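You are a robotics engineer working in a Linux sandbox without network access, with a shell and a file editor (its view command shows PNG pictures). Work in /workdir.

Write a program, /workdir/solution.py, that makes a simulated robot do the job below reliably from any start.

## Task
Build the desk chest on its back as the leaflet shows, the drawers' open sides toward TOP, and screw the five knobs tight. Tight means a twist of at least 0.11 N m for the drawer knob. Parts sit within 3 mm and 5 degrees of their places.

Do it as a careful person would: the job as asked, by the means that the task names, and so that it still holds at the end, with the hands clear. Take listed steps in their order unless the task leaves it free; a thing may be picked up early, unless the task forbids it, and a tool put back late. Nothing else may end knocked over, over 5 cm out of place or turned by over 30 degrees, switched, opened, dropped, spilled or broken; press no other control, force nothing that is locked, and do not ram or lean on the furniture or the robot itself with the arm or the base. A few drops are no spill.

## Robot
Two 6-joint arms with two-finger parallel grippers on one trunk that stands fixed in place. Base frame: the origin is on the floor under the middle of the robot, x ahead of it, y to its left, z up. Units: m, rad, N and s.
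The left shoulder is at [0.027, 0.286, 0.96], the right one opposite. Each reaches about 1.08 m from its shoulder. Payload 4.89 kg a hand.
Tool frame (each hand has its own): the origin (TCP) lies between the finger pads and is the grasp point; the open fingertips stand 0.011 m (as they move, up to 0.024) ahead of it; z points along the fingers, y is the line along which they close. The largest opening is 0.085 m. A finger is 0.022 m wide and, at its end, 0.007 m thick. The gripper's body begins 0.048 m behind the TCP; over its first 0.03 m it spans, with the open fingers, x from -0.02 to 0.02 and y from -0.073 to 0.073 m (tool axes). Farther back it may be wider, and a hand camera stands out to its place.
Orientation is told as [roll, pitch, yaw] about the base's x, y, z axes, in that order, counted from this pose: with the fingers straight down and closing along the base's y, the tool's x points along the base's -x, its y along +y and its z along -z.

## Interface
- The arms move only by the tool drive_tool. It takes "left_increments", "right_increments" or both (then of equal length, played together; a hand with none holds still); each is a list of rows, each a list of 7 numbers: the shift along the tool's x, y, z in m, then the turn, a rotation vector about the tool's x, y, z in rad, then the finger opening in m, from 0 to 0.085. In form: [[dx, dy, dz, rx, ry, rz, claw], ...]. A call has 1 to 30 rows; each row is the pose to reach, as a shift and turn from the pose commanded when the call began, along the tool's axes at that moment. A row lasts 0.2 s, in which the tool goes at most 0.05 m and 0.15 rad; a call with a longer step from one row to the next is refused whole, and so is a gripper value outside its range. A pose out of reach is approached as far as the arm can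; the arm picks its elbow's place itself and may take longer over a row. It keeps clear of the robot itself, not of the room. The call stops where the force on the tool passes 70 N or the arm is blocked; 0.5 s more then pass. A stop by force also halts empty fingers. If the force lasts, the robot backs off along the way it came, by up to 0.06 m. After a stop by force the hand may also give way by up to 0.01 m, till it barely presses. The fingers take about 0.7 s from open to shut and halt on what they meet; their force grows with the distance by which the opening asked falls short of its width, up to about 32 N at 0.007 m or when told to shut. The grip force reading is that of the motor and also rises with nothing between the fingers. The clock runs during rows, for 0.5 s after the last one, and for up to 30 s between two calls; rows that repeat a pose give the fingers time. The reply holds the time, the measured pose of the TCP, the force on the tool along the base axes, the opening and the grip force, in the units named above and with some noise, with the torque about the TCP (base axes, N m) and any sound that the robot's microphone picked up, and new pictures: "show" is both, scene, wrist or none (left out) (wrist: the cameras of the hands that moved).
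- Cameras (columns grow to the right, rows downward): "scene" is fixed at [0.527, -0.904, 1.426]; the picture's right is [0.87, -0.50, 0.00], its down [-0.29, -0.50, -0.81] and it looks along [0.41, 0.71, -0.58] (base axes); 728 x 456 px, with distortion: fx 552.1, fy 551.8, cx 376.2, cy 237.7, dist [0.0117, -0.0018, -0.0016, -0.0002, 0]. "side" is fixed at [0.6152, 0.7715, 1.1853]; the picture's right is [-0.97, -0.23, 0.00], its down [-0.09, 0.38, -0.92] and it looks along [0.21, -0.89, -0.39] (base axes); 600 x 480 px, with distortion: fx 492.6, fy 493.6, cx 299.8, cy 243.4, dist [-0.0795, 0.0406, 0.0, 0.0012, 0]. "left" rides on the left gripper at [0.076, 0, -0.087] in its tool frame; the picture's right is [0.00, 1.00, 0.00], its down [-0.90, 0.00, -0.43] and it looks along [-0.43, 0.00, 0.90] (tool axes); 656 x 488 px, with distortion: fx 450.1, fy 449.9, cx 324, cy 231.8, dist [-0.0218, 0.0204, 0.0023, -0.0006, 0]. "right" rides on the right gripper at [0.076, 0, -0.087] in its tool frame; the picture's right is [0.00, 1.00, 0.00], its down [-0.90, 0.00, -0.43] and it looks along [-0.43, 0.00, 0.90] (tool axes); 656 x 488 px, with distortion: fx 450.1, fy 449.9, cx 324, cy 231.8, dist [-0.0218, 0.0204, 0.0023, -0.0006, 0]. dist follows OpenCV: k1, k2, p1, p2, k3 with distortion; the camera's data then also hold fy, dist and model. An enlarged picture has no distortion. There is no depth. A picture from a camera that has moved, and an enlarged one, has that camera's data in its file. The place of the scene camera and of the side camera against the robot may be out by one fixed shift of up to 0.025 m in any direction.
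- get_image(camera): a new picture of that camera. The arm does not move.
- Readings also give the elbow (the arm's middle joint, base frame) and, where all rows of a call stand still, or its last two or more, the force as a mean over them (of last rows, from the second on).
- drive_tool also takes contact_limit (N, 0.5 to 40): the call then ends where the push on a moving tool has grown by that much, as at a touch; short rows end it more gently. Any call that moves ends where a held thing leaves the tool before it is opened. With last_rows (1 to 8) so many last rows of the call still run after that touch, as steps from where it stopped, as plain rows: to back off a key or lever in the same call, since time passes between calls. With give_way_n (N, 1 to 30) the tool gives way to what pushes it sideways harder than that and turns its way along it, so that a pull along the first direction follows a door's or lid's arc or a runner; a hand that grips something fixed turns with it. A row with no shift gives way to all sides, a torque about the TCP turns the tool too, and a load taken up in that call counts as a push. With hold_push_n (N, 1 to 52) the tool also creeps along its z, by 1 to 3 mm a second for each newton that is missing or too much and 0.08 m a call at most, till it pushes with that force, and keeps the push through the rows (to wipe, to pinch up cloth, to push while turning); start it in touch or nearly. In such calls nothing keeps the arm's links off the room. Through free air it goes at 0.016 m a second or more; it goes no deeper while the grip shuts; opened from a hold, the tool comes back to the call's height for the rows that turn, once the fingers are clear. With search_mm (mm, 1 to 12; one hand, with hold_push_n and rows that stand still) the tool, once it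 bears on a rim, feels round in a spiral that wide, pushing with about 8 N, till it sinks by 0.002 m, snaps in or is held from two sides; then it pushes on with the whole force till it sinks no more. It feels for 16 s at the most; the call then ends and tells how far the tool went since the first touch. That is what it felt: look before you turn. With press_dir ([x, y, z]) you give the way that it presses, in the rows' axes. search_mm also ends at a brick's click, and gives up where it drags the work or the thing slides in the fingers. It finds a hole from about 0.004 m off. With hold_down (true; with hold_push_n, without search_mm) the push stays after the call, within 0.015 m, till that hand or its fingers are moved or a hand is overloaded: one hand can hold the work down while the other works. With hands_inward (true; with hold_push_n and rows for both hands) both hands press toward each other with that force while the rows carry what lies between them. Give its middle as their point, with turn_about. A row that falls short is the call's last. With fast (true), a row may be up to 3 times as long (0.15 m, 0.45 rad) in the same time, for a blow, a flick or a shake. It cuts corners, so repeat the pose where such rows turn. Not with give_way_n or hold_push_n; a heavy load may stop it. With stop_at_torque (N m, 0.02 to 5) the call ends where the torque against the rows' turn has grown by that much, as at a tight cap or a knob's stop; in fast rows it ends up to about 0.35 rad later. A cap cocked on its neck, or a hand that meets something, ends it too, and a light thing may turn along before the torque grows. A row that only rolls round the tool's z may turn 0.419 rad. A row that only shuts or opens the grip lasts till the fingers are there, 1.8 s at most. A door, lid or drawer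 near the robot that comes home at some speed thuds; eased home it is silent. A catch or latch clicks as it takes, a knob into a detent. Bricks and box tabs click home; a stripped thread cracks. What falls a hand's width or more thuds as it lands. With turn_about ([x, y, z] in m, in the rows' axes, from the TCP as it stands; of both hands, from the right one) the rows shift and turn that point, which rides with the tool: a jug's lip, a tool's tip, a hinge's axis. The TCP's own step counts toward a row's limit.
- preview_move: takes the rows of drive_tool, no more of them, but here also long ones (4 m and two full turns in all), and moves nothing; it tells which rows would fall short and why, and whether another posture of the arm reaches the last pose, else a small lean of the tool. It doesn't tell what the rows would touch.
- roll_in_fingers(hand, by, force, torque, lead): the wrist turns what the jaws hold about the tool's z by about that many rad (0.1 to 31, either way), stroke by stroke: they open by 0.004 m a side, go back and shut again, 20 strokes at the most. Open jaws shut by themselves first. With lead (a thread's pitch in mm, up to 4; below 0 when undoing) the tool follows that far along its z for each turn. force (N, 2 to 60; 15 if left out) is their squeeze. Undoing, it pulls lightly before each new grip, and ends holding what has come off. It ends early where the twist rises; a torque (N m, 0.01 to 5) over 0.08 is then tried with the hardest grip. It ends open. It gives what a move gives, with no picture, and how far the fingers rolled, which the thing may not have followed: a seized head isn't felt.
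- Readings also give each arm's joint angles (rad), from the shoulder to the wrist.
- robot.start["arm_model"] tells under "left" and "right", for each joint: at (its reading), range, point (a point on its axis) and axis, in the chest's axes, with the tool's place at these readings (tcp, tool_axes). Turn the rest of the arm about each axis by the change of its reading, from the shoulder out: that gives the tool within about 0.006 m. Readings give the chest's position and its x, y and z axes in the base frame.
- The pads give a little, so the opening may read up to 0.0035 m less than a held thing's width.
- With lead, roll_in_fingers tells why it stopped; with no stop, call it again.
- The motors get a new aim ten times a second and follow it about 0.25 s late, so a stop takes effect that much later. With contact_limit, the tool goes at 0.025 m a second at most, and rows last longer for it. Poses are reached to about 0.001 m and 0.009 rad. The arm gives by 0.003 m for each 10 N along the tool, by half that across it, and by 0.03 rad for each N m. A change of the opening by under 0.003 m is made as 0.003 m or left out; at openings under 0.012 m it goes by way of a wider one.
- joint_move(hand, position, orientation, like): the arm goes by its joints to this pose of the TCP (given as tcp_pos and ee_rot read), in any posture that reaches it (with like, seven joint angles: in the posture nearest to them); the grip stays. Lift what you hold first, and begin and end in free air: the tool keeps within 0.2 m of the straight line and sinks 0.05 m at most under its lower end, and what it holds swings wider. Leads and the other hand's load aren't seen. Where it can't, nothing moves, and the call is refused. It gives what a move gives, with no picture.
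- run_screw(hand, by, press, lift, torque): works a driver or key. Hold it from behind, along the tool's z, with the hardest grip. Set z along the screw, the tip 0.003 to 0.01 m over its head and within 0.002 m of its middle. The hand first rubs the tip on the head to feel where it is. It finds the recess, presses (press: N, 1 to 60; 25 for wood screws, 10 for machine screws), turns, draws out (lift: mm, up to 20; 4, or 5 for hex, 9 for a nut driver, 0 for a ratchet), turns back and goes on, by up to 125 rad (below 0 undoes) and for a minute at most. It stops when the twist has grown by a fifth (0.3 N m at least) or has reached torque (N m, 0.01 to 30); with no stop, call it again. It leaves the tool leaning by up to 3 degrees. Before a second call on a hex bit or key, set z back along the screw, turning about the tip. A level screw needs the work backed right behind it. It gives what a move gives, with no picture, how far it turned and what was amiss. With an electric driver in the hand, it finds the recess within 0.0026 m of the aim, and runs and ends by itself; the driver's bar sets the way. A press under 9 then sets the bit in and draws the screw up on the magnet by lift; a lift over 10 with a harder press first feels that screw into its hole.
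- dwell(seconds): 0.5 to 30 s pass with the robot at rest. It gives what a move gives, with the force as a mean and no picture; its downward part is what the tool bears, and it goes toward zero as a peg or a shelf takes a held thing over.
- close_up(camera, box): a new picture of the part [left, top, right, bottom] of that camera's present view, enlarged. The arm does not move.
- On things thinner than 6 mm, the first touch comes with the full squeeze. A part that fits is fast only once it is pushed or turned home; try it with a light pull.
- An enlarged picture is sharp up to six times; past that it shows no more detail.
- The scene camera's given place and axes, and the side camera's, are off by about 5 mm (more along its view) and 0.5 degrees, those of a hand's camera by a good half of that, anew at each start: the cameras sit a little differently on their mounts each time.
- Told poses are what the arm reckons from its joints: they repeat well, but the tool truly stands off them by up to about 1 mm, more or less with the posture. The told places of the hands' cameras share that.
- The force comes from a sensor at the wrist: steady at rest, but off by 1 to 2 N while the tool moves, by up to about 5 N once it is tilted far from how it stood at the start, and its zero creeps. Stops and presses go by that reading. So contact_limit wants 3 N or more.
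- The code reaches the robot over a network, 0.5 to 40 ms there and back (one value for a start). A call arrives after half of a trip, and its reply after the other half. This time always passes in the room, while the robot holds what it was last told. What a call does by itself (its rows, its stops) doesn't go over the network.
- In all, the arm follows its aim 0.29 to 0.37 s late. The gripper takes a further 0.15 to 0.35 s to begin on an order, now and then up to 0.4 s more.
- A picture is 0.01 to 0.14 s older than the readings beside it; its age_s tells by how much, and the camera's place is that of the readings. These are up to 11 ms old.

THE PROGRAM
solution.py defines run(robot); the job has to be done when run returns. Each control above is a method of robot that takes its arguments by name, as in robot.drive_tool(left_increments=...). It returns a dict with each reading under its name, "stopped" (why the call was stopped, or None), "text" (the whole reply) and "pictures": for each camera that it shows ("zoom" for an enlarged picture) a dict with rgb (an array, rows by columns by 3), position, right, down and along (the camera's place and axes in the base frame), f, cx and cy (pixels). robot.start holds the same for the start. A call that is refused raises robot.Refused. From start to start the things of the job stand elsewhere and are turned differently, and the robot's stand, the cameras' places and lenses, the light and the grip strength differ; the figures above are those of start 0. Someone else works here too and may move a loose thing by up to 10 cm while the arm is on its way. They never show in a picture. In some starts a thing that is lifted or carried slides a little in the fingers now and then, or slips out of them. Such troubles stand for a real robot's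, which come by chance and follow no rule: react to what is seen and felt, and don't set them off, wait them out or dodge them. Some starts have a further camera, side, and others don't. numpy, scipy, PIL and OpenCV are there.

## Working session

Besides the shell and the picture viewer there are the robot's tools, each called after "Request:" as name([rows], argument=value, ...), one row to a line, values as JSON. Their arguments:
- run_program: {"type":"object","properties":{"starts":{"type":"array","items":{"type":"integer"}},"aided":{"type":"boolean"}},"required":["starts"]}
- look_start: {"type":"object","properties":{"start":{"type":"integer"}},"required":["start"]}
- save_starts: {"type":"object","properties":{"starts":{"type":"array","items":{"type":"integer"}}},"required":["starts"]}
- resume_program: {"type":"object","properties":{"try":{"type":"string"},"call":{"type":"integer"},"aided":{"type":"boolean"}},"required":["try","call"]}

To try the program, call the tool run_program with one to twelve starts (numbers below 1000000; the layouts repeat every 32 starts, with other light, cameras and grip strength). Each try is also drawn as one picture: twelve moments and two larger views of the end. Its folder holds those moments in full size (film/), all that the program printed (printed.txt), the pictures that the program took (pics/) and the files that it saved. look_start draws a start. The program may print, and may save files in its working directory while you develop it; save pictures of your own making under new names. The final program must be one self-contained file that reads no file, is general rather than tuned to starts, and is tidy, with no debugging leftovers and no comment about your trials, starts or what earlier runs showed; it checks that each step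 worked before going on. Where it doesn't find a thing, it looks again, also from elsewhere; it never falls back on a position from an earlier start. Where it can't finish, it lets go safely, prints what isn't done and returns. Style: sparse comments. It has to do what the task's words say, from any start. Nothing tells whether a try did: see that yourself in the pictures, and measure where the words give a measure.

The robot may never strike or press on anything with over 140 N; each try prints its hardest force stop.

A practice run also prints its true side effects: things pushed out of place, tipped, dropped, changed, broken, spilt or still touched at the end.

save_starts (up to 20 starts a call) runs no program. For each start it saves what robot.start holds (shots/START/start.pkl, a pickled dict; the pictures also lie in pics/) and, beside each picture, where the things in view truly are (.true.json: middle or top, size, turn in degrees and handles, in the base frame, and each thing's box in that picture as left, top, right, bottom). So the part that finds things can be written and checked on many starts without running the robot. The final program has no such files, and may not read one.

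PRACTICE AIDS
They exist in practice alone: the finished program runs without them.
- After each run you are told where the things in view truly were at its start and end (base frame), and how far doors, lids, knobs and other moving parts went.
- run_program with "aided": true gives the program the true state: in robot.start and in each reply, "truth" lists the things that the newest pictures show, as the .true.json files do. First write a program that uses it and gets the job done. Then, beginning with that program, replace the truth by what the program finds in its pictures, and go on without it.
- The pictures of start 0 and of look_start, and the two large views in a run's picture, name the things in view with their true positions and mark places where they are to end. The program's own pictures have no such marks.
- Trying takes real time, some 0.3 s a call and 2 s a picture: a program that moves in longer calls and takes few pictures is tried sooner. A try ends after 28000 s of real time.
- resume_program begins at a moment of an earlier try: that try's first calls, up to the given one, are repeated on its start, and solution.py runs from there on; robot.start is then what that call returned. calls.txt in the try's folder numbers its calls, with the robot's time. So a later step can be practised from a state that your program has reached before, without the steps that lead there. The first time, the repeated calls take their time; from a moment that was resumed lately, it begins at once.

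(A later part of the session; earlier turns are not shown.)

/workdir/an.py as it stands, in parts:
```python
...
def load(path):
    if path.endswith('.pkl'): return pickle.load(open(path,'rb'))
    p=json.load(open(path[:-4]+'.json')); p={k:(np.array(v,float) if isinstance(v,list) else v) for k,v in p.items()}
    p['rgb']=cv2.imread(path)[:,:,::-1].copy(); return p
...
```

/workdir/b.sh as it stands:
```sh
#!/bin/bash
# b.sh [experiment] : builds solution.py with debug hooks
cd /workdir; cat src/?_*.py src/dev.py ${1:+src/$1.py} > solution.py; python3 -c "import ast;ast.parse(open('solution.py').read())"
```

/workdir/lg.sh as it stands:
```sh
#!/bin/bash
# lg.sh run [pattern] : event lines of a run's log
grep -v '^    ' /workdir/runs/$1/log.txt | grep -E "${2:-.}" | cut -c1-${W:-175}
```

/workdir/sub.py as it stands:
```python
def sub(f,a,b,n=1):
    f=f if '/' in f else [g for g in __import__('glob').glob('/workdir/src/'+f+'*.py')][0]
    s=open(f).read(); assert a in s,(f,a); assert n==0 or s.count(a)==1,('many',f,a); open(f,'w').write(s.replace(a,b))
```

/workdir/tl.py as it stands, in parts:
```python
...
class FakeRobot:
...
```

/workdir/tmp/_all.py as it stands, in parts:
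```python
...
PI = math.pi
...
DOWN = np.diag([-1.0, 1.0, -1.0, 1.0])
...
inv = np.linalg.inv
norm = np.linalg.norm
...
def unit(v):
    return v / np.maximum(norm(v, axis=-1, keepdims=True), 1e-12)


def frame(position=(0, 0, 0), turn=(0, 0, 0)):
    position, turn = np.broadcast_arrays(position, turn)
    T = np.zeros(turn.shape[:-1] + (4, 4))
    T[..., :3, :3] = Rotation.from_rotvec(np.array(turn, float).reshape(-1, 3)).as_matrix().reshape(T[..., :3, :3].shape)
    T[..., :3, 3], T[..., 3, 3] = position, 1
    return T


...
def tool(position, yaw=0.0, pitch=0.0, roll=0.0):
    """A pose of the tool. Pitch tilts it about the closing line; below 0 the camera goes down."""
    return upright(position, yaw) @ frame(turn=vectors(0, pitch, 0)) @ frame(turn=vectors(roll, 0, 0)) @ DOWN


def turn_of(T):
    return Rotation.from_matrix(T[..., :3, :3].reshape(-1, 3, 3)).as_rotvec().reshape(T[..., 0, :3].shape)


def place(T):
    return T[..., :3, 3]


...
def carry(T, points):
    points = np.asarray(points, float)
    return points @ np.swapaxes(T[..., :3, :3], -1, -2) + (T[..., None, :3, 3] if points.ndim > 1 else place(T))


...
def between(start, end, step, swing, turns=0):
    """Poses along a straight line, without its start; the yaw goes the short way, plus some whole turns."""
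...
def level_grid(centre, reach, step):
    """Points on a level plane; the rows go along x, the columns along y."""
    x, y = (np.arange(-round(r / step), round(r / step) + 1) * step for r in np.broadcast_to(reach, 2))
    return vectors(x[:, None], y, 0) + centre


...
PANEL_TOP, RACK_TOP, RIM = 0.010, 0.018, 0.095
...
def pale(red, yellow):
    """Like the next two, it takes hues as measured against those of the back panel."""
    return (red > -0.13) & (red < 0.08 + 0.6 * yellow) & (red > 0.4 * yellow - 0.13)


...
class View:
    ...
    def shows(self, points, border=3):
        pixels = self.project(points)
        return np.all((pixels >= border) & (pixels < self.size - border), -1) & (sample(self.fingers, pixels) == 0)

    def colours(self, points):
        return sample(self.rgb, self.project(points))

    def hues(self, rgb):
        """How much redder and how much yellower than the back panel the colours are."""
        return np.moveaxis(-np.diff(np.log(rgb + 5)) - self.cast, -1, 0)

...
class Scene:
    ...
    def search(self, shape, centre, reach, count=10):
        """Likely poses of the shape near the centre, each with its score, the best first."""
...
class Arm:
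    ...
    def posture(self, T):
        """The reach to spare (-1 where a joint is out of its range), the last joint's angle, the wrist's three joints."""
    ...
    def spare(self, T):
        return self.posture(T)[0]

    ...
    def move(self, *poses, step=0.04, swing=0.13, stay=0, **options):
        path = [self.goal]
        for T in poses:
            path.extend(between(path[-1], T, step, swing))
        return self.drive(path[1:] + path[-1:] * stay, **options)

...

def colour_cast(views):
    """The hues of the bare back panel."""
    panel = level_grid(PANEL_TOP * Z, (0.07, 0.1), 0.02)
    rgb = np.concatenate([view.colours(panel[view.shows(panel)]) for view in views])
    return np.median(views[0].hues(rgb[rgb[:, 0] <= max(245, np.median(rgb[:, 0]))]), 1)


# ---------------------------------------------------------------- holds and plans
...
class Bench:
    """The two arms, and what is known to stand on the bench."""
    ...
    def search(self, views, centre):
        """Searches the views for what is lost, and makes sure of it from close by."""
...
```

```bash
cd /workdir && cat src/dev.py
```

```text
# ---- development only
import pickle, os, time, traceback, base64, random
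np.set_printoptions(suppress=True, linewidth=200, precision=4)
_LOG = open('log.txt', 'w')
def L(*a):
    print(*map(short, a), file=_LOG); _LOG.flush()
def short(x):
    if isinstance(x, np.ndarray) and x.shape == (4, 4): return 'T%s%s' % (x[:3, 3].round(4), turn_of(x @ DOWN if x[2, 2] < -0.3 else x).round(2))
    if isinstance(x, Arm): return x.name
    if isinstance(x, (float, np.floating)): return '%.3f' % x
    return str(x)
def diff(A, B):
    D = inv(A) @ B
    return 'd%s%s' % ((place(D) * 1000).round(1), (turn_of(D) * 1000).round().astype(int))
_n, TAG, TRUTH, CALLS, JOB, ALL = [0], ['v'], [None], [0], [None], {}
DROP = {}
RESUME = {}
class Spy:
    def __init__(s, robot):
        s._r = robot; s.start = dict(robot.start); s.Refused = robot.Refused
        if robot.start['time'] > 1: s.start['pictures'] = {k: robot.get_image(camera=k)['pictures'][k] for k in ('left', 'right')}
    def __getattr__(s, k):
        f = getattr(s._r, k)
        def g(**kw):
            r = f(**kw); CALLS[0] += 1
            if r.get('truth') and r.get('pictures'):
                T = r['truth']; TRUTH[0] = T if isinstance(T, list) else T['things']
            return r
        return g
def nearest(shape, T):
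    arm = JOB[0].bench.right if T[1, 3] < 0 else JOB[0].bench.left
    c = carry(arm.station @ T, (0, 0, 0.0045 * (shape in DRAWERS)))
    ts = [t for t in TRUTH[0] or [] if shape.name in t['name']]
    if not ts: return 'truth -'
    t = min(ts, key=lambda t: norm(np.array(t['centre']) - c))
    return 'truth%s y%s t%s' % (((np.array(t['centre']) - c) * 1000).round().astype(int), t['yaw'], t['tilt'])
def state():
    b = JOB[0].bench; seats = list(itertools.chain(*STEPS))
    return dict(arms=[(a.station, a.mount, a.aim, a.claw, a.cast, a.camera) for a in b.arms], leaflet=b.leaflet, parked=b.arms.index(b.parked) if b.parked else None,
                things=[(t.pose, t.lost, seats.index(t.seat) if t.seat else None) for t in b.things],
                loads=[(b.things.index(a.load), a.hold, a.width) if a.load else None for a in b.arms])
def restore(b, st):
    seats = list(itertools.chain(*STEPS))
    for a, v in zip(b.arms, st['arms']): a.station, a.mount, a.aim, a.claw, a.cast, a.camera = v[:6]; a.read(a.reply)
    b.leaflet = st['leaflet']; b.parked = None if st['parked'] is None else b.arms[st['parked']]
    for t, (pose, lost, seat) in zip(b.things, st['things']): t.pose, t.lost, t.seat = pose, lost, None if seat is None else seats[seat]
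def hook(owner, name):
    def deco(f):
        old = owner[name] if isinstance(owner, dict) else getattr(owner, name)
        def new(*a, **k): return f(old, *a, **k)
        owner.__setitem__(name, new) if isinstance(owner, dict) else setattr(owner, name, new)
    return deco
G = globals()
@hook(View, '__init__')
def _(old, self, picture, arm):
    old(self, picture, arm)
    _n[0] += 1
    self.name = name = '%03d_%s_%s' % (_n[0], TAG[0], arm.name[0])
    cv2.imwrite(name + '.png', picture['rgb'][:, :, ::-1])
    pickle.dump(dict(picture={k: v for k, v in picture.items() if k != 'rgb'}, station=arm.station, mount=arm.mount, camera=arm.camera, cast=arm.cast, truth=TRUTH[0], tool=arm.pose, gap=arm.gap, state=state()), open(name + '.pkl', 'wb'))
@hook(Arm, 'drive')
def _(old, self, poses, claw=None, **o):
    try:
        return old(self, poses, claw, **o)
    finally:
        e = np.r_[self.pose[:3, 3] - poses[-1][:3, 3], turn_of(self.pose @ inv(poses[-1]))] * 1000
        extra = [l for l in self.reply['text'].split('\n') if l.startswith('heard')]
        L('   ', CALLS[0], self.name[0], 't%.0f' % self.reply['time'], len(poses), self.pose, 'e', np.round(e, 1), 'F', np.round(self.force, 1), 'M', np.round(self.moment, 2), 'b%.2f' % (self.wrist_moment @ self.pose[:3, 1]), 'g', '%.4f' % self.gap, 'm%.3f' % self.spare(self.pose), (self.reply['stopped'] or '')[8:75], *extra)
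def tagged(owner, name, tag):
    @hook(owner, name)
    def _(old, *a, **k):
        before, TAG[0] = TAG[0], tag
        try: return old(*a, **k)
        finally: TAG[0] = before
for o, n, t in ((Bench, 'locate_station', 'cal'), (Bench, 'survey', 'sur'), (Bench, 'study', 'study'), (Bench, 'review', 'rev'), (Bench, 'search', 'close'),
                (G, 'take', 'take'), (G, 'regard', 'held'), (Bench, 'locate_stud', 'stud'), (G, 'set_on', 'seton'), (Bench, 'confirm', 'home')): tagged(o, n, t)
@hook(Bench, 'check')
def _(old, self, thing, views):
    before, sc = thing.pose, Scene(views, self.known(thing))
    r = old(self, thing, views)
    T = sc.refine(thing.shape, thing.pose) if thing.seat else thing.pose
    L(' check', views[-1].name, thing.shape.name, 'LOST' if thing.lost else 'seated' if thing.seat else 'ok', 's%.2f' % sc.score(thing.shape, T), 'vis%.2f' % sc.tally(thing.shape.edges, T)[1], diff(before, T), nearest(thing.shape, T))
    return r
@hook(Scene, 'search')
def _(old, self, shape, centre, reach, *a):
    t = time.time(); r = old(self, shape, centre, reach, *a)
    L(' search', self.sights[-1].view.name, shape.name, centre.round(3), [round(float(s), 2) for s, _ in r[:3]], *([r[0][1], nearest(shape, r[0][1])] if r else []), '%.0fs' % (time.time() - t))
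    return r
@hook(Scene, 'open_side')
def _(old, *a):
    r = old(*a); L(' votes', r); return r
@hook(Bench, 'survey')
def _(old, self):
    old(self); L('SURVEY lost:', [t.shape.name for t in self.lost()])
@hook(Planner, 'best')
def _(old, self, aside=False):
    t = time.time(); p = old(self, aside)
    def desc(g): return '%s w%.0f tip%s tilt%.2f' % (g.arm.name[0], g.width * 1000, np.round(carry(g.hold, (0, 0, fingertip(g.width))) * 1000).astype(int), np.arccos(min(1, -g.tool[2, 2])))
    L('PLAN', self.shape.name, self.thing.pose, 'aside' * aside, *(['NONE'] if p is None else ['%.2f' % p.cost, desc(p.take), '->', 'HAND ' + desc(p.put) if p.meeting is not None else p.seat.name if p.seat else short(p.put.pose)]))
    return p
@hook(G, 'close_on')
def _(old, arm, thing, grip, T):
    L(' last look', diff(grip.tool, T)); return old(arm, thing, grip, T)
@hook(G, 'regard')
def _(old, bench, arm):
    before = arm.hold; ALL['m'] = []; r = old(bench, arm); m = ALL.pop('m'); s, T, sc = max(m, key=lambda p: p[0])
    L(' regard', _n[0], r, 's%.2f/%.2f' % (m[0][0], s), diff(before, inv(T) @ sc.sights[0].view.tool), 'TAKEN' * (arm.hold is not before), nearest(arm.load.shape, arm.pose @ inv(arm.hold)))
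    return r
@hook(Scene, 'match')
def _(old, self, edges, poses, *a):
    r = old(self, edges, poses, *a)
    if 'm' in ALL and poses.ndim == 2: ALL['m'].append((r, poses, self))
    return r
@hook(Bench, 'locate_stud')
def _(old, self, arm, seat):
    n = _n[0]; r = old(self, arm, seat); L(' stud', _n[0] - n, None if r is None else ((r - place(seat.pose))[:2] * 1000).round(1)); return r
@hook(G, 'press_home')
def _(old, *a):
    L(' PRESS'); return old(*a)
@hook(G, 'enter')
def _(old, *a):
    r = old(*a)
    if not r: L(' enter failed')
    return r
@hook(G, 'screw')
def _(old, *a):
    t = a[0].reply['time']; r = old(*a); L(' screw', r, '%.0fs' % (a[0].reply['time'] - t), a[3], a[4]); return r
@hook(Job, 'advance')
def _(old, self):
    self.bench.left.rest(1)
    pickle.dump(state(), open('state_%d.pkl' % CALLS[0], 'wb'))
    L('ADVANCE call', CALLS[0], 'open', len(self.open_seats()))
    try: return old(self)
    except Trouble as e:
        L('TROUBLE', e); ALL['troubles'] = ALL.get('troubles', 0) + 1
        if ALL['troubles'] > DROP.get('most', 8): raise RuntimeError('too many troubles')
        raise
@hook(Arm, 'travel')
def _(old, self, end, boxes, **o):
    if self.load and random.random() < DROP.get(self.load.shape.name, 0) and not getattr(self.load, 'dropped', False):
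        self.load.dropped = True
        path = self.route(self.goal, end, boxes, carry(inv(self.hold), self.load.shape.core), self.width)
        k = random.randrange(len(path)); rows = [self.goal]
        for T in path[:k + 1]: rows.extend(between(rows[-1], T, 0.048, 0.14))
        more = list(rows)
        for T in path[k + 1:k + 3]: more.extend(between(more[-1], T, 0.048, 0.14))
        more = more[:len(rows) + 1]
        self.drive(more[1:], claw=[0] * (len(more) - 3) + [min(OPEN, self.width + 0.008)] * 2 if len(more) > 3 else min(OPEN, self.width + 0.008))
        L('FORCED DROP', self.load.shape.name, k, len(path), self.pose @ inv(self.hold))
        self.lose_load()
    return old(self, end, boxes, **o)
@hook(Job, '__init__')
def _(old, self, robot):
    old(self, robot); JOB[0] = self
@hook(Job, 'get_bearings')
def _(old, self):
    key = round(self.bench.left.reply['time'], 1)
    if key > 1:
        restore(self.bench, pickle.loads(base64.b64decode(min(RESUME.items(), key=lambda kv: abs(kv[0] - key))[1])))
        ALL.get('resumed', lambda job: None)(self)
    else:
        old(self); L('BEARINGS', self.bench.left.station, self.bench.right.station, self.bench.leaflet)
@hook(G, 'run')
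def _(old, robot):
    robot = Spy(robot)
    try: old(robot); L('END', [s.name for s in JOB[0].open_seats()])
    except Exception as e:
        L('CRASH', traceback.format_exc()[-900:]); print('CRASH', repr(e))
```

```bash
cd /workdir && python3 - <<'E'
from sub import sub
sub('e_','''def colour_cast(views):
    """The hues of the bare back panel."""
    panel = level_grid(PANEL_TOP * Z, (0.07, 0.1), 0.02)
    rgb = np.concatenate([view.colours(panel[view.shows(panel)]) for view in views])
    return np.median(views[0].hues(rgb[rgb[:, 0] <= max(245, np.median(rgb[:, 0]))]), 1)
''','''def colour_cast(views):
    """The hues of the bare back panel. Where its red is too bright for the camera, the darker rack tells it."""
    panel, rack = (np.median(np.concatenate([view.colours(points)[view.shows(points)] for view in views]), 0)
                   for points in (level_grid(PANEL_TOP * Z, (0.07, 0.1), 0.02), level_grid((-0.1, 0.197, RACK_TOP), (0.08, 0), 0.01)))
    red, yellow = views[0].hues(panel)
    return np.array([max(red, views[0].hues(rack)[0] - 0.44) if panel[0] > 250 else red, yellow])
''')
sub('b_','(red < 0.08 + 0.6 * yellow)','(red < 0.11 + 0.6 * yellow)')
E
cat > src/x5.py <<'E'
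def run(robot):
    rng = np.random.default_rng(1); out = []
    b = Bench(robot)
    for arm in b.arms:
        arm.station = frame((0.85, 0, 0.74))
    for arm in b.arms:
        other = b.left if arm is b.right else b.right
        x, y, z = carry(inv(other.station), other.shoulder + (0.47, 0.03 * other.side, 0.08))
        other.move(tool((x, y, z), math.atan2(-y, -x), -0.7))
        arm.move(tool((-0.1, 0.2 * arm.side, 0.25), 0, 0))
        n = 0
        while n < 250:
            p = rng.uniform((-0.22, -0.25, 0.02), (0.15, 0.6, 0.2)) * (1, arm.side, 1)
            a, tilt = rng.uniform(-PI, PI), rng.uniform(0.3, 1.35)
            T = frame(p, tilt * np.array([math.cos(a), math.sin(a), 0])) @ tool(0 * Z, rng.uniform(-PI, PI))
            paths = [between(arm.goal, T, 0.05, 0.15, k) for k in (0, 1, -1)]
            paths = [q for q in paths if arm.spare(q).min() > 0.005]
            if not paths: continue
            path = paths[0]; path = path[np.unique(np.linspace(0, len(path) - 1, 30).round().astype(int))]
            steps = inv(arm.goal) @ path
            try: r = robot.preview_move(**{arm.name + '_increments': np.round(np.c_[place(steps), turn_of(steps), np.full(len(steps), 0.05)], 4).tolist()})
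            except robot.Refused as e: r = {'text': 'REFUSED ' + str(e)}
            out.append((arm.name, path, r['text'])); n += 1
    pickle.dump(out, open('prev.pk', 'wb'))
E
./b.sh x5
```

```text
(no output)
```

Request:
run_program(starts=[15])

```text
start 15: the program ran to its end; ended at 12 s after 504 calls; force stops 0; side effects: none; picture: runs/039_start15/film.png
truly, at the start (base frame, m): chest side middle [0.74, 0.42, 0.789], turned 90.0 degrees; chest side middle [0.739, 0.365, 0.789], turned -90.0 degrees; chest top middle [0.91, 0.32, 0.787], turned -90.0 degrees; chest shelf middle [0.96, 0.32, 0.787], turned -90.0 degrees; chest floor middle [0.86, 0.32, 0.787], turned -90.0 degrees; drawer divider middle [0.785, 0.31, 0.786], turned -90.0 degrees; drawer divider middle [0.785, 0.258, 0.786], turned -90.0 degrees; drawer divider middle [0.785, 0.206, 0.786], turned -90.0 degrees; chest foot middle [0.69, 0.295, 0.787], turned -90.0 degrees; chest foot middle [0.69, 0.225, 0.787], turned -90.0 degrees; small drawer middle [0.666, -0.109, 0.787], turned 139.0 degrees; small drawer middle [0.982, -0.458, 0.787], turned 119.0 degrees; small drawer middle [0.805, -0.4, 0.787], turned 51.0 degrees; wide drawer middle [0.877, -0.257, 0.787], turned -109.0 degrees; wide drawer middle [1.071, -0.323, 0.787], turned 117.0 degrees; drawer knob middle [0.907, -0.421, 0.751], turned -76.0 degrees
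truly, at the end (base frame, m): chest side middle [0.74, 0.42, 0.789], turned 90.0 degrees; chest side middle [0.739, 0.365, 0.789], turned -90.0 degrees; chest top middle [0.91, 0.32, 0.787], turned -90.0 degrees; chest shelf middle [0.96, 0.32, 0.787], turned -90.0 degrees; chest floor middle [0.86, 0.32, 0.787], turned -90.0 degrees; drawer divider middle [0.785, 0.31, 0.786], turned -90.0 degrees; drawer divider middle [0.785, 0.258, 0.786], turned -90.0 degrees; drawer divider middle [0.785, 0.206, 0.786], turned -90.0 degrees; chest foot middle [0.69, 0.295, 0.787], turned -90.0 degrees; chest foot middle [0.69, 0.225, 0.787], turned -90.0 degrees; small drawer middle [0.666, -0.109, 0.787], turned 139.0 degrees; small drawer middle [0.982, -0.458, 0.787], turned 119.0 degrees; small drawer middle [0.805, -0.4, 0.787], turned 51.0 degrees; wide drawer middle [0.877, -0.257, 0.787], turned -109.0 degrees; wide drawer middle [1.071, -0.323, 0.787], turned 117.0 degrees; drawer knob middle [0.907, -0.421, 0.751], turned -76.0 degrees
```

```bash
cd /workdir && python3 - <<'E'
from tl import *
out=pickle.load(open('runs/039_start15/prev.pk','rb'))
from collections import Counter
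c=Counter(re.sub(r'[-\d.]+','#',t)[:260] for _,_,t in out)
for k,v in c.most_common(12): print(v,k.replace('\n','|'))
print([t for _,_,t in out if 'short' in t and 'No row' not in t][:3])
E
```

```text
485 every row is in reach
3 right hand would fall short: row # (row #: joint # at its end (# is at the shoulder); short by # m and # rad; another posture of the arm reaches the last pose)
2 left hand would fall short: row # (row #: joint # at its end (# is at the shoulder); short by # m and # rad; another posture of the arm reaches the last pose)
2 left hand would fall short: row #, # (row #: joint # at its end (# is at the shoulder); short by # m and # rad; another posture of the arm reaches the last pose)
1 left hand would fall short: row #, # (row #: the arm would meet the robot's body; short by # m and # rad; no clear posture reaches the last pose from here; it does with the tool turned by [#, #, #] rad about the base axes)
1 left hand would fall short: row #, #, # (row #: joint # at its end (# is at the shoulder); short by # m and # rad; another posture of the arm reaches the last pose)
1 left hand would fall short: row # (row #: the arm would meet the robot's body; short by # m and # rad; no clear posture reaches the last pose from here; it does with the tool turned by [#, #, #] rad about the base axes)
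1 left hand would fall short: row #, #, #, # (row #: the arm would meet the robot's body; short by # m and # rad; another posture of the arm reaches the last pose)
1 left hand would fall short: row #, #, # (row #: the arm would meet the robot's body; short by # m and # rad; another posture of the arm reaches the last pose)
1 right hand would fall short: row #, #, # (row #: joint # at its end (# is at the shoulder); short by # m and # rad; another posture of the arm reaches the last pose)
1 right hand would fall short: row #, #, # (row #: the arm would meet the robot's body; short by # m and # rad; another posture of the arm reaches the last pose)
1 right hand would fall short: row #, # (row #: the arm would meet the robot's body; short by # m and # rad; no clear posture reaches the last pose from here; it does with the tool turned by [#, #, #] rad about the base axes)
['left hand would fall short: row 23 (row 23: joint 6 at its end (1 is at the shoulder); short by 0.002 m and 0.349 rad; another posture of the arm reaches the last pose)', "left hand would fall short: row 8, 9 (row 8: the arm would meet the robot's body; short by 0.008 m and 0.035 rad; no clear posture reaches the last pose from here; it does with the tool turned by [-0.209, 0.087, -0.122] rad about the base axes)", 'left hand would fall short: row 22, 23, 24 (row 22: joint 6 at its end (1 is at the shoulder); short by 0.003 m and 0.663 rad; another posture of the arm reaches the last pose)']
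```

```bash
cd /workdir && python3 - <<'E'
from tl import *
out=pickle.load(open('runs/039_start15/prev.pk','rb'))
b=Bench(FakeRobot())
def feat(arm,T):
    sp,spin,j=arm.posture(T); wrist,knee,off=j
    across=unit(off-knee)  # toward the forearm's side
    return sp,spin,T[:3,2]@across, T[:3,0]@across, (wrist-knee)[2]*10, T[2,2]
rows=[]
for name,path,t in out:
    arm=b.left if name=='left' else b.right
    if 'short' in t:
        ks=[int(k) for k in re.search(r'row ([\d, ]+) \(',t).group(1).split(',')]
        print(name, len(path), ks, 'J6' if 'joint' in t else 'BODY', np.round(feat(arm,path[ks[0]-1]),2), place(path[ks[0]-1]).round(2), 'spins',[round(float(arm.posture(T)[1]),1) for T in path[max(0,ks[0]-4):ks[0]]])
    else: rows.append(feat(arm,path[-1]))
rows=np.array(rows); print((rows[:,2]>0.7).sum(), (rows[:,2]<-0.7).sum()); print(rows[rows[:,2]>0.7].round(2))
T=frame((-0.1678,0.1018,0.1013),(1.21,0.5,-2.09))@DOWN; print(np.round(feat(b.left,T),2))
T=frame((-0.1678,0.1018,0.03),(1.21,0.5,-2.09))@DOWN; print(np.round(feat(b.left,T),2))
E
```

```text
left 23 [23] J6 [ 0.23 -2.85  0.51  0.25  0.6  -0.69] [-0.14 -0.03  0.16] spins [-2.4, -2.5, -2.7, -2.9]
left 9 [8, 9] BODY [ 0.16  1.25  0.84 -0.51  0.1  -0.54] [-0.16 -0.03  0.14] spins [0.8, 0.9, 1.1, 1.3]
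left 24 [22, 23, 24] J6 [ 0.03 -2.58  0.12  0.53 -0.4  -0.91] [-0.2  -0.07  0.15] spins [-2.3, -2.4, -2.5, -2.6]
left 23 [22, 23] J6 [ 0.15 -2.74  0.39  0.36 -0.07 -0.92] [-0.14  0.06  0.12] spins [-2.3, -2.5, -2.6, -2.7]
left 23 [23] J6 [ 0.08 -2.3   0.78  0.47 -0.73 -0.43] [-0.14  0.17  0.04] spins [-2.1, -2.2, -2.2, -2.3]
left 24 [23, 24] J6 [ 0.02  2.49 -0.22 -0.59 -0.93 -0.36] [-0.16  0.56  0.08] spins [2.4, 2.4, 2.5, 2.5]
left 13 [13] BODY [ 0.09  0.95  0.85 -0.42  0.66 -0.39] [0.09 0.56 0.17] spins [0.8, 0.9, 0.9, 1.0]
left 19 [16, 17, 18, 19] BODY [ 0.33 -1.94  0.87  0.45  0.41 -0.44] [-0.18  0.25  0.12] spins [-1.2, -1.4, -1.7, -1.9]
left 25 [23, 24, 25] BODY [ 0.18  2.67  0.74 -0.31  0.83 -0.37] [0.01 0.52 0.05] spins [2.4, 2.5, 2.6, 2.7]
right 22 [22] J6 [ 0.13  2.67  0.25  0.44  0.33 -0.91] [-0.1   0.1   0.02] spins [2.2, 2.4, 2.5, 2.7]
right 25 [23, 24, 25] J6 [ 0.31 -2.41 -0.82 -0.38 -0.52 -0.49] [-0.19 -0.34  0.19] spins [-2.2, -2.2, -2.3, -2.4]
right 22 [22] J6 [ 0.13  2.66 -0.4   0.43  0.1  -0.91] [-0.21  0.15  0.2 ] spins [2.2, 2.4, 2.5, 2.7]
right 17 [15, 16, 17] BODY [ 0.11  2.06  0.83  0.49  0.65 -0.42] [ 0.07 -0.27  0.19] spins [1.3, 1.5, 1.8, 2.1]
right 10 [9, 10] BODY [ 0.26 -1.19  0.84 -0.5  -0.01 -0.54] [-0.16 -0.27  0.2 ] spins [-0.7, -0.9, -1.0, -1.2]
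right 23 [23] J6 [ 0.33 -2.83  0.67 -0.23  0.61 -0.59] [-0.13 -0.55  0.17] spins [-2.5, -2.6, -2.7, -2.8]
41 49
[[ 0.03 -0.27  0.89  0.12 -0.83 -0.25]
 [ 0.2   0.48  0.72 -0.32  0.67 -0.52]
 [ 0.02  2.43  0.71 -0.46 -0.   -0.7 ]
 [ 0.19  0.63  0.79 -0.36 -0.19 -0.6 ]
 [ 0.25  2.29  0.79 -0.46  0.03 -0.61]
 [ 0.2  -0.6   0.75  0.38  0.7  -0.48]
 [ 0.25  1.45  0.76 -0.65  0.64 -0.5 ]
 [ 0.01  2.36  0.79 -0.44  0.2  -0.61]
 [ 0.1  -1.25  0.87  0.46  0.68 -0.36]
 [ 0.05 -0.67  0.72  0.43 -0.76 -0.45]
 [ 0.09  2.45  0.81 -0.37 -0.41 -0.53]
 [ 0.03  2.49  0.75 -0.41 -0.53 -0.56]
 [ 0.03  0.1   0.84 -0.05  0.71 -0.38]
 [ 0.11  1.42  0.81 -0.57 -0.28 -0.56]
 [ 0.08 -0.89  0.72  0.54  0.4  -0.64]
 [ 0.22 -1.89  0.84  0.51  0.72 -0.38]
 [ 0.08  1.71  0.78 -0.62 -0.86 -0.31]
 [ 0.12 -0.45  0.83  0.25 -0.2  -0.55]
 [ 0.06 -0.45  0.73  0.3   0.8  -0.41]
 [ 0.04 -1.07  0.86  0.44 -0.04 -0.51]
 [ 0.16 -1.39  0.71 -0.69 -0.67 -0.52]
 [ 0.16  1.41  0.79  0.6   0.62 -0.48]
 [ 0.33  1.18  0.85  0.48  0.77 -0.33]
 [ 0.37 -2.59  0.71 -0.37  0.48 -0.62]
 [ 0.17  2.59  0.74  0.36  0.52 -0.58]
 [ 0.36  0.89  0.71  0.55  0.68 -0.51]
 [ 0.2   1.79  0.84  0.53  0.9  -0.23]
 [ 0.18 -0.3   0.88 -0.14 -0.01 -0.48]
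 [ 0.2  -1.79  0.75 -0.65 -0.19 -0.65]
 [ 0.2   1.06  0.77  0.56 -0.52 -0.55]
 [ 0.08 -0.76  0.76 -0.45  0.06 -0.65]
 [ 0.22 -2.3   0.7  -0.53  0.62 -0.56]
 [ 0.32  1.88  0.8   0.57  0.25 -0.58]
 [ 0.11  0.01  0.87  0.    0.41 -0.45]
 [ 0.01 -2.29  0.79 -0.46 -0.9  -0.26]
 [ 0.02 -0.41  0.85 -0.21 -0.56 -0.44]
 [ 0.16 -1.45  0.79 -0.61 -0.03 -0.61]
 [ 0.23  1.42  0.87  0.49  0.35 -0.46]
 [ 0.07 -0.27  0.85 -0.14  0.75 -0.35]
 [ 0.15 -2.2   0.77 -0.51  0.83 -0.36]
 [ 0.29 -0.9   0.74 -0.52 -0.18 -0.66]]
[ 0.26 -1.98  0.85  0.49  0.34 -0.5 ]
[ 0.25 -1.98  0.85  0.49  0.34 -0.5 ]
```

```bash
cd /workdir && python3 - <<'E'
from sub import sub
sub('d_','''able = (norm(link, axis=-1) > 0.4) & (abs(spin) < 2.9) & (spare < 0.52) & (self.side * wrist[..., 1] > -0.7)''',
'''toward_forearm = self.side * np.sum(T[..., :3, 2] * across, -1)
        able = (abs(toward_forearm + 0.1) < 0.8) & (abs(spin) < 2.9) & (spare < 0.52) & (self.side * wrist[..., 1] > -0.7)''')
E
W=200 ./lg.sh 038_start65 | grep -v '^ search' | grep -i 'foot\|TROUBLE' | tail -32 | cut -c1-150
```

```text
 check 101_study_l foot ok s0.71 vis0.56 d[-1.1 -0.5 -0.7][5 4 1] truth[0 0 2] y-90.0 t0
PLAN foot T[-0.1601  0.2245  0.0458][0.01 0.   0.  ]  0.90 r w28 tip[4 0 8] tilt0.13 -> right foot
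FORCED DROP foot 1 24 T[-0.1376  0.1927  0.0855][ 0.  0. -0.]
TROUBLE a foot slipped out of the fingers
 check 109_rev_r foot ok s0.71 vis0.71 d[-1.8  0.   0.3][  0 -12 -11] truth[-1 -1  0] y-180.0 t107
 check 109_rev_r foot ok s0.67 vis0.48 d[-0.   0.2  0. ][  7 -14  16] truth[-1 -1  1] y-90.0 t0
 check 115_study_r foot ok s0.67 vis0.74 d[ 0.9 -0.  -0.1][-1 -3  3] truth[-1 -2  1] y-180.0 t107
PLAN foot T[-0.1469  0.1638  0.0205][-1.    0.98  1.33]  4.65 l w28 tip[  2   0 -26] tilt0.62 -> T[-0.15    0.12    0.0425][ 0.    0.   -0.79]
 check 120_study_l foot ok s0.72 vis0.61 d[-1.  -0.4 -0.6][ 3 -6 -4] truth[0 0 0] y45.0 t180
PLAN foot T[-0.1507  0.1197  0.0424][ 0.   -0.   -0.79]  0.88 r w28 tip[4 0 8] tilt0.13 -> right foot
TROUBLE the fingers did not get hold of a foot
 check 128_rev_r foot ok s0.63 vis0.52 d[-0.4 -0.1  0.2][-6  6 -5] truth[ 1 -1  0] y45.0 t180
 check 128_rev_r foot ok s0.64 vis0.38 d[ 0.1  0.2 -0.2][-2  3 10] truth[-1 -1  1] y-90.0 t0
 check 134_study_r foot ok s0.67 vis0.49 d[ 0.   0.7 -1.3][ 3  1 28] truth[ 0 -1  1] y45.0 t180
PLAN foot T[-0.1506  0.1204  0.0412][ 0.    0.   -0.77]  1.88 r w28 tip[-4  0  8] tilt0.26 -> right foot
 check 141_home_r foot seated s0.63 vis0.35 d[-1.1  0.  -0.1][  0   2 -15] truth[ 1  0 -1] y91.0 t180
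 check 143_study_l foot ok s0.74 vis0.56 d[-1.2 -0.   0.3][ 1 10  7] truth[ 0 -1  1] y-90.0 t0
PLAN foot T[-0.1601  0.2953  0.0465][ 0.01 -0.    0.03]  1.59 l w28 tip[4 0 8] tilt0.39 -> left foot
FORCED DROP foot 1 18 T[-0.1293  0.2742  0.0855][0.01 0.   0.03]
TROUBLE a foot slipped out of the fingers
 check 151_rev_l foot ok s0.74 vis0.70 d[ 0.2 -0.3  0.4][ 0 -2  2] truth[1 0 1] y-84.0 t90
 check 157_study_l foot ok s0.65 vis0.74 d[-0.5  0.5 -0.3][  9   9 -21] truth[1 0 0] y-84.0 t90
PLAN foot T[-0.0938  0.3097  0.0279][-0.06  1.58  0.08]  4.42 r w28 tip[ 2  0 17] tilt0.64 -> left foot
 check 164_home_r foot seated s0.64 vis0.31 d[-1.5 -0.3  0. ][-2 16  1] truth[1 1 0] y90.0 t180
```

```bash
cd /workdir && for r in 64 66 69 73 74 75; do echo == $r; W=140 ./lg.sh 038_start$r 'PLAN|TROUBLE|FORCED|CRASH|Runtime' | awk '!s[substr($0,1,28)]++' | tail -12; done
```

```text
== 64
PLAN floor T[-0.1498  0.04    0.0421][-0.   -0.    1.57]  2.92 r w12 tip[ 0  0 17] tilt0.79 -> floor
FORCED DROP floor 6 14 T[-0.0288  0.0163  0.1622][0.   0.   1.57]
TROUBLE a floor slipped out of the fingers
PLAN floor T[-0.0534  0.0214  0.0628][ 0.06 -0.09  1.59] aside 5.37 r w12 tip[0 0 0] tilt0.10 -> T[-0.15    0.04    0.0425][0.   0.   1.57]
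PLAN side T[0.0022 0.1561 0.0299][0.01 1.66 2.66]  NONE
TROUBLE there is no way to get at the left side
PLAN side T[0.0019 0.1566 0.0295][0.01 1.65 2.66]  NONE
PLAN side T[0.0019 0.1562 0.0298][0.01 1.65 2.66]  NONE
PLAN side T[0.0017 0.1559 0.0304][0.02 1.66 2.66]  NONE
PLAN side T[0.002  0.1563 0.03  ][0.01 1.66 2.66]  NONE
CRASH Traceback (most recent call last):
RuntimeError: enough 19
== 66
FORCED DROP side 16 18 T[-0.0003  0.1237  0.0795][-0.   -0.01  3.14]
TROUBLE a side slipped out of the fingers
PLAN side T[0.235  0.001  0.0836][ 1.51 -0.39  0.28]  NONE
TROUBLE there is no way to get at the left side
PLAN side T[0.2357 0.001  0.0827][ 1.52 -0.38  0.28]  NONE
PLAN side T[0.2372 0.0004 0.0807][ 1.53 -0.39  0.28]  NONE
PLAN side T[0.2371 0.0002 0.0804][ 1.53 -0.37  0.28]  NONE
PLAN side T[ 0.2373 -0.0001  0.0801][ 1.54 -0.37  0.28]  NONE
PLAN side T[ 0.2375 -0.0001  0.08  ][ 1.54 -0.36  0.27]  NONE
PLAN side T[ 0.2382 -0.0002  0.0788][ 1.55 -0.36  0.26]  NONE
CRASH Traceback (most recent call last):
RuntimeError: enough 19
== 69
PLAN foot T[-0.0512  0.1989  0.0093][ 0.04 -1.58 -0.04]  NONE
PLAN foot T[-0.1602  0.2959  0.0465][-0.    0.01 -3.1 ]  2.51 l w28 tip[8 0 8] tilt0.52 -> left foot
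PLAN foot T[-0.051   0.1992  0.0095][ 0.04 -1.58 -0.04]  NONE
TROUBLE there is no way to get at the right foot
PLAN foot T[-0.0507  0.199   0.0091][ 0.05 -1.59 -0.04]  NONE
PLAN foot T[-0.0511  0.1989  0.0094][ 0.04 -1.58 -0.04]  NONE
PLAN foot T[-0.0509  0.199   0.0094][ 0.04 -1.58 -0.04]  NONE
PLAN foot T[-0.051   0.199   0.0093][ 0.04 -1.58 -0.04]  NONE
PLAN foot T[-0.0509  0.1989  0.009 ][ 0.04 -1.58 -0.04]  NONE
PLAN foot T[-0.0507  0.1988  0.0087][ 0.04 -1.58 -0.04]  NONE
CRASH Traceback (most recent call last):
RuntimeError: enough 11
== 73
TROUBLE a side slipped out of the fingers
PLAN side T[ 0.0007 -0.1564  0.0151][ 1.62 -0.   -0.01]  NONE
PLAN side T[-0.1079  0.4206  0.0484][ 0.    0.01 -3.14]  0.63 l w14 tip[-3  0  9] tilt0.01 -> left side
PLAN side T[ 0.0008 -0.1562  0.016 ][ 1.62  0.   -0.01]  NONE
TROUBLE there is no way to get at the right side
PLAN side T[ 0.0008 -0.1564  0.0153][ 1.62  0.   -0.01]  NONE
PLAN side T[ 0.0009 -0.1567  0.0148][ 1.62  0.   -0.01]  NONE
PLAN side T[ 0.0005 -0.1564  0.0151][ 1.62  0.   -0.01]  NONE
PLAN side T[ 0.0011 -0.1565  0.0152][ 1.62 -0.   -0.01]  NONE
PLAN side T[ 0.0006 -0.1562  0.0156][ 1.62  0.   -0.01]  NONE
CRASH Traceback (most recent call last):
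RuntimeError: enough 19
== 74
PLAN shelf T[0.111  0.3197 0.046 ][-0.01 -0.    1.57]  1.66 l w12 tip[0 0 0] tilt0.39 -> shelf
FORCED DROP shelf 5 20 T[0.0723 0.2135 0.1627][-0.   -0.    1.57]
TROUBLE a shelf slipped out of the fingers
PLAN shelf T[0.1359 0.209  0.0211][ 0.91 -0.97 -1.38]  NONE
TROUBLE there is no way to get at the shelf
PLAN shelf T[0.1353 0.2093 0.0223][ 0.91 -0.97 -1.38]  NONE
PLAN shelf T[0.135  0.2096 0.0224][ 0.91 -0.97 -1.38]  NONE
PLAN shelf T[0.1353 0.2095 0.0222][ 0.91 -0.97 -1.38]  NONE
PLAN shelf T[0.1354 0.2092 0.0222][ 0.91 -0.97 -1.38]  NONE
PLAN shelf T[0.1356 0.2091 0.0222][ 0.91 -0.97 -1.38]  NONE
CRASH Traceback (most recent call last):
RuntimeError: enough 16
== 75
PLAN side T[-0.1349  0.3004  0.1069][ 0.12 -0.8  -0.15]  1.53 r w14 tip[ -3   0 -18] tilt0.68 -> right side
PLAN side T[-0.1108  0.4203  0.0489][0.01 0.   3.14]  0.71 l w14 tip[-3  0 -9] tilt0.13 -> left side
FORCED DROP side 7 18 T[-0.0553  0.2718  0.1611][0.   0.01 3.14]
TROUBLE a divider is no longer where it was
PLAN side T[-0.0618  0.3051  0.091 ][ 0.87 -1.01 -2.8 ]  1.76 l w14 tip[-3  0 18] tilt0.89 -> left side
PLAN side T[-0.0733  0.3013  0.086 ][ 0.77 -1.08 -2.79]  1.72 l w14 tip[-3  0  9] tilt0.89 -> left side
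PLAN side T[-0.082   0.2894  0.0591][ 0.01 -0.81 -3.  ]  1.00 l w14 tip[-3  0  0] tilt0.54 -> left side
PLAN side T[-0.0823  0.2904  0.0591][-0.   -0.81 -3.02]  1.05 l w14 tip[-3  0 -9] tilt0.53 -> left side
PLAN side T[-0.0823  0.2931  0.0603][-0.   -0.75 -3.05]  1.00 l w14 tip[13  0  9] tilt0.50 -> left side
PLAN side T[-0.0832  0.2903  0.0591][-0.01 -0.82 -3.02]  1.09 l w14 tip[-19   0   9] tilt0.53 -> left side
CRASH Traceback (most recent call last):
RuntimeError: enough reviews
```

```bash
cd /workdir && W=175 ./lg.sh 038_start66 'search|FORCED|side' | sed -n '/FORCED/,$p' | head -14; W=175 ./lg.sh 038_start69 'foot' | sed -n '/FORCED/,$p' | head -24
```

```text
FORCED DROP side 16 18 T[-0.0003  0.1237  0.0795][-0.   -0.01  3.14]
 check 037_home_l side LOST s0.14 vis0.42 d[0. 0. 0.][0 0 0] truth[ -3 -48 -34] y-68.0 t90
TROUBLE a side slipped out of the fingers
 search 044_rev_l side [-0.     0.124  0.03 ] [0.5, 0.5, 0.5] T[-0.0019  0.0745  0.016 ][-1.57 -0.03  0.03] truth[-1  1  0] y-68.0 t90 3s
 search 048_close_l side [-0.002  0.074  0.016] [0.46, 0.46, 0.46] T[-0.002   0.0746  0.0171][-1.57 -0.02  0.04] truth[-1  0 -1] y-68.0 t90 1s
 check 044_rev_l side seated s0.66 vis0.19 d[-0.9 -0.3 -0.5][  3   2 -16] truth[-1  0  1] y-90.0 t0
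 search 055_rev_l side [-0.     0.124  0.03 ] [0.5, 0.5, 0.5] T[-0.0022  0.0744  0.0169][-1.58 -0.02  0.03] truth[-1  1 -1] y-68.0 t90 3s
 search 059_close_l side [-0.002  0.074  0.017] [0.47, 0.47, 0.47] T[-0.0019  0.0747  0.0167][-1.57 -0.02  0.04] truth[-1  0  0] y-68.0 t90 2s
 check 055_rev_l side seated s0.65 vis0.20 d[-1.1 -0.3 -0.2][  7   7 -18] truth[-1  0  0] y-90.0 t0
 search 066_rev_l side [0.1  0.1  0.03] [0.45, 0.45, 0.44] T[0.2353 0.0073 0.0426][-0.58 -1.93 -1.97] truth[-238   69  -26] y-68.0 t90 2s
 search 069_close_l side [0.235 0.007 0.043] [0.52, 0.52, 0.51] T[0.2345 0.0018 0.085 ][ 1.51 -0.4   0.28] truth[-237   74  -69] y-68.0 t90 1s
 check 066_rev_l side seated s0.66 vis0.24 d[-1.   1.2  0.2][  3  10 -28] truth[-1 -2  0] y-90.0 t0
 check 066_rev_l side ok s0.45 vis0.22 d[-0.1 -2.1  0.1][ 2 -3  1] truth[-238   74  -67] y-68.0 t90
 check 071_study_l side ok s0.51 vis0.21 d[0.  0.6 0.6][-3  4 -4] truth[-238   75  -67] y-68.0 t90
FORCED DROP foot 3 24 T[-0.115   0.1618  0.1404][ 0.   -0.   -0.01]
TROUBLE a foot slipped out of the fingers
 search 168_rev_l foot [-0.115  0.162  0.03 ] [0.6, 0.57, 0.56] T[-0.0522  0.1987  0.0092][ 0.04 -1.56 -0.04] truth[-102  -68    1] y18.0 t90 1s
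 search 172_close_l foot [-0.052  0.199  0.009] [0.41, 0.39, 0.35] T[0.0037 0.1535 0.0204][0.98 1.35 0.96] truth[-157  -22  -10] y18.0 t90 1s
 check 168_rev_l foot ok s0.59 vis0.36 d[ 0.1  0.1 -0.5][  1 -12 -12] truth[-102  -68    1] y18.0 t90
 check 168_rev_l foot ok s0.68 vis0.41 d[ 0.4 -0.1  0. ][  3  -7 -40] truth[0 0 0] y-90.0 t0
 check 174_study_l foot ok s0.54 vis0.33 d[ 0.1  0.2 -0.5][ 1 -8 14] truth[-103  -68    1] y18.0 t90
PLAN foot T[-0.0512  0.1991  0.0094][ 0.04 -1.58 -0.04]  NONE
 check 176_study_l foot ok s0.73 vis0.53 d[-0.2  0.7  0.1][ 2 -2 24] truth[0 0 0] y-90.0 t0
PLAN foot T[-0.1601  0.2953  0.0467][ 0.   -0.    0.01]  2.02 l w28 tip[8 0 8] tilt0.53 -> left foot
FORCED DROP foot 0 18 T[-0.1454  0.2846  0.0855][ 0.   -0.    0.01]
TROUBLE a foot slipped out of the fingers
 search 184_rev_l foot [-0.145  0.285  0.03 ] [0.7, 0.69, 0.64] T[-0.1604  0.2953  0.0461][ 0.01  0.01 -3.13] truth[0 0 1] y-90.0 t0 2s
 search 188_close_l foot [-0.16   0.295  0.046] [0.66, 0.66, 0.58] T[-0.1608  0.295   0.0459][-0.02 -0.01 -3.14] truth[1 0 1] y-90.0 t0 1s
 check 184_rev_l foot ok s0.58 vis0.32 d[-0.2 -0.7 -0.1][  9 -11  -3] truth[-103  -67    1] y18.0 t90
 check 184_rev_l foot ok s0.70 vis0.40 d[ 0.3 -0.1 -0.2][ 7 13 11] truth[0 0 1] y-90.0 t0
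 check 190_study_l foot ok s0.53 vis0.33 d[ 0.7  0.8 -0.2][-1  3  4] truth[-103  -68    0] y18.0 t90
PLAN foot T[-0.0509  0.1991  0.0099][ 0.04 -1.59 -0.03]  10.05 l w28 tip[  8   0 -26] tilt0.05 -> T[-0.175  0.08   0.01 ][-1.21 -1.21 -1.21]
TROUBLE the fingers did not get hold of a foot
 check 198_rev_l foot ok s0.57 vis0.36 d[-0.2 -0.1  0.4][ -8   7 -19] truth[-102  -68    0] y18.0 t90
 check 198_rev_l foot ok s0.65 vis0.38 d[-0.1 -0.3  0.1][ -2 -10 -38] truth[ 1 -1  1] y-90.0 t0
 check 200_study_l foot ok s0.54 vis0.33 d[-0.3 -0.2 -0.1][ 2 -3 15] truth[-103  -68    1] y18.0 t90
PLAN foot T[-0.0512  0.1989  0.0093][ 0.04 -1.58 -0.04]  NONE
 check 202_study_l foot ok s0.73 vis0.53 d[ 0.4 -0.4 -0.5][  3   8 -13] truth[ 0 -1  1] y-90.0 t0
```

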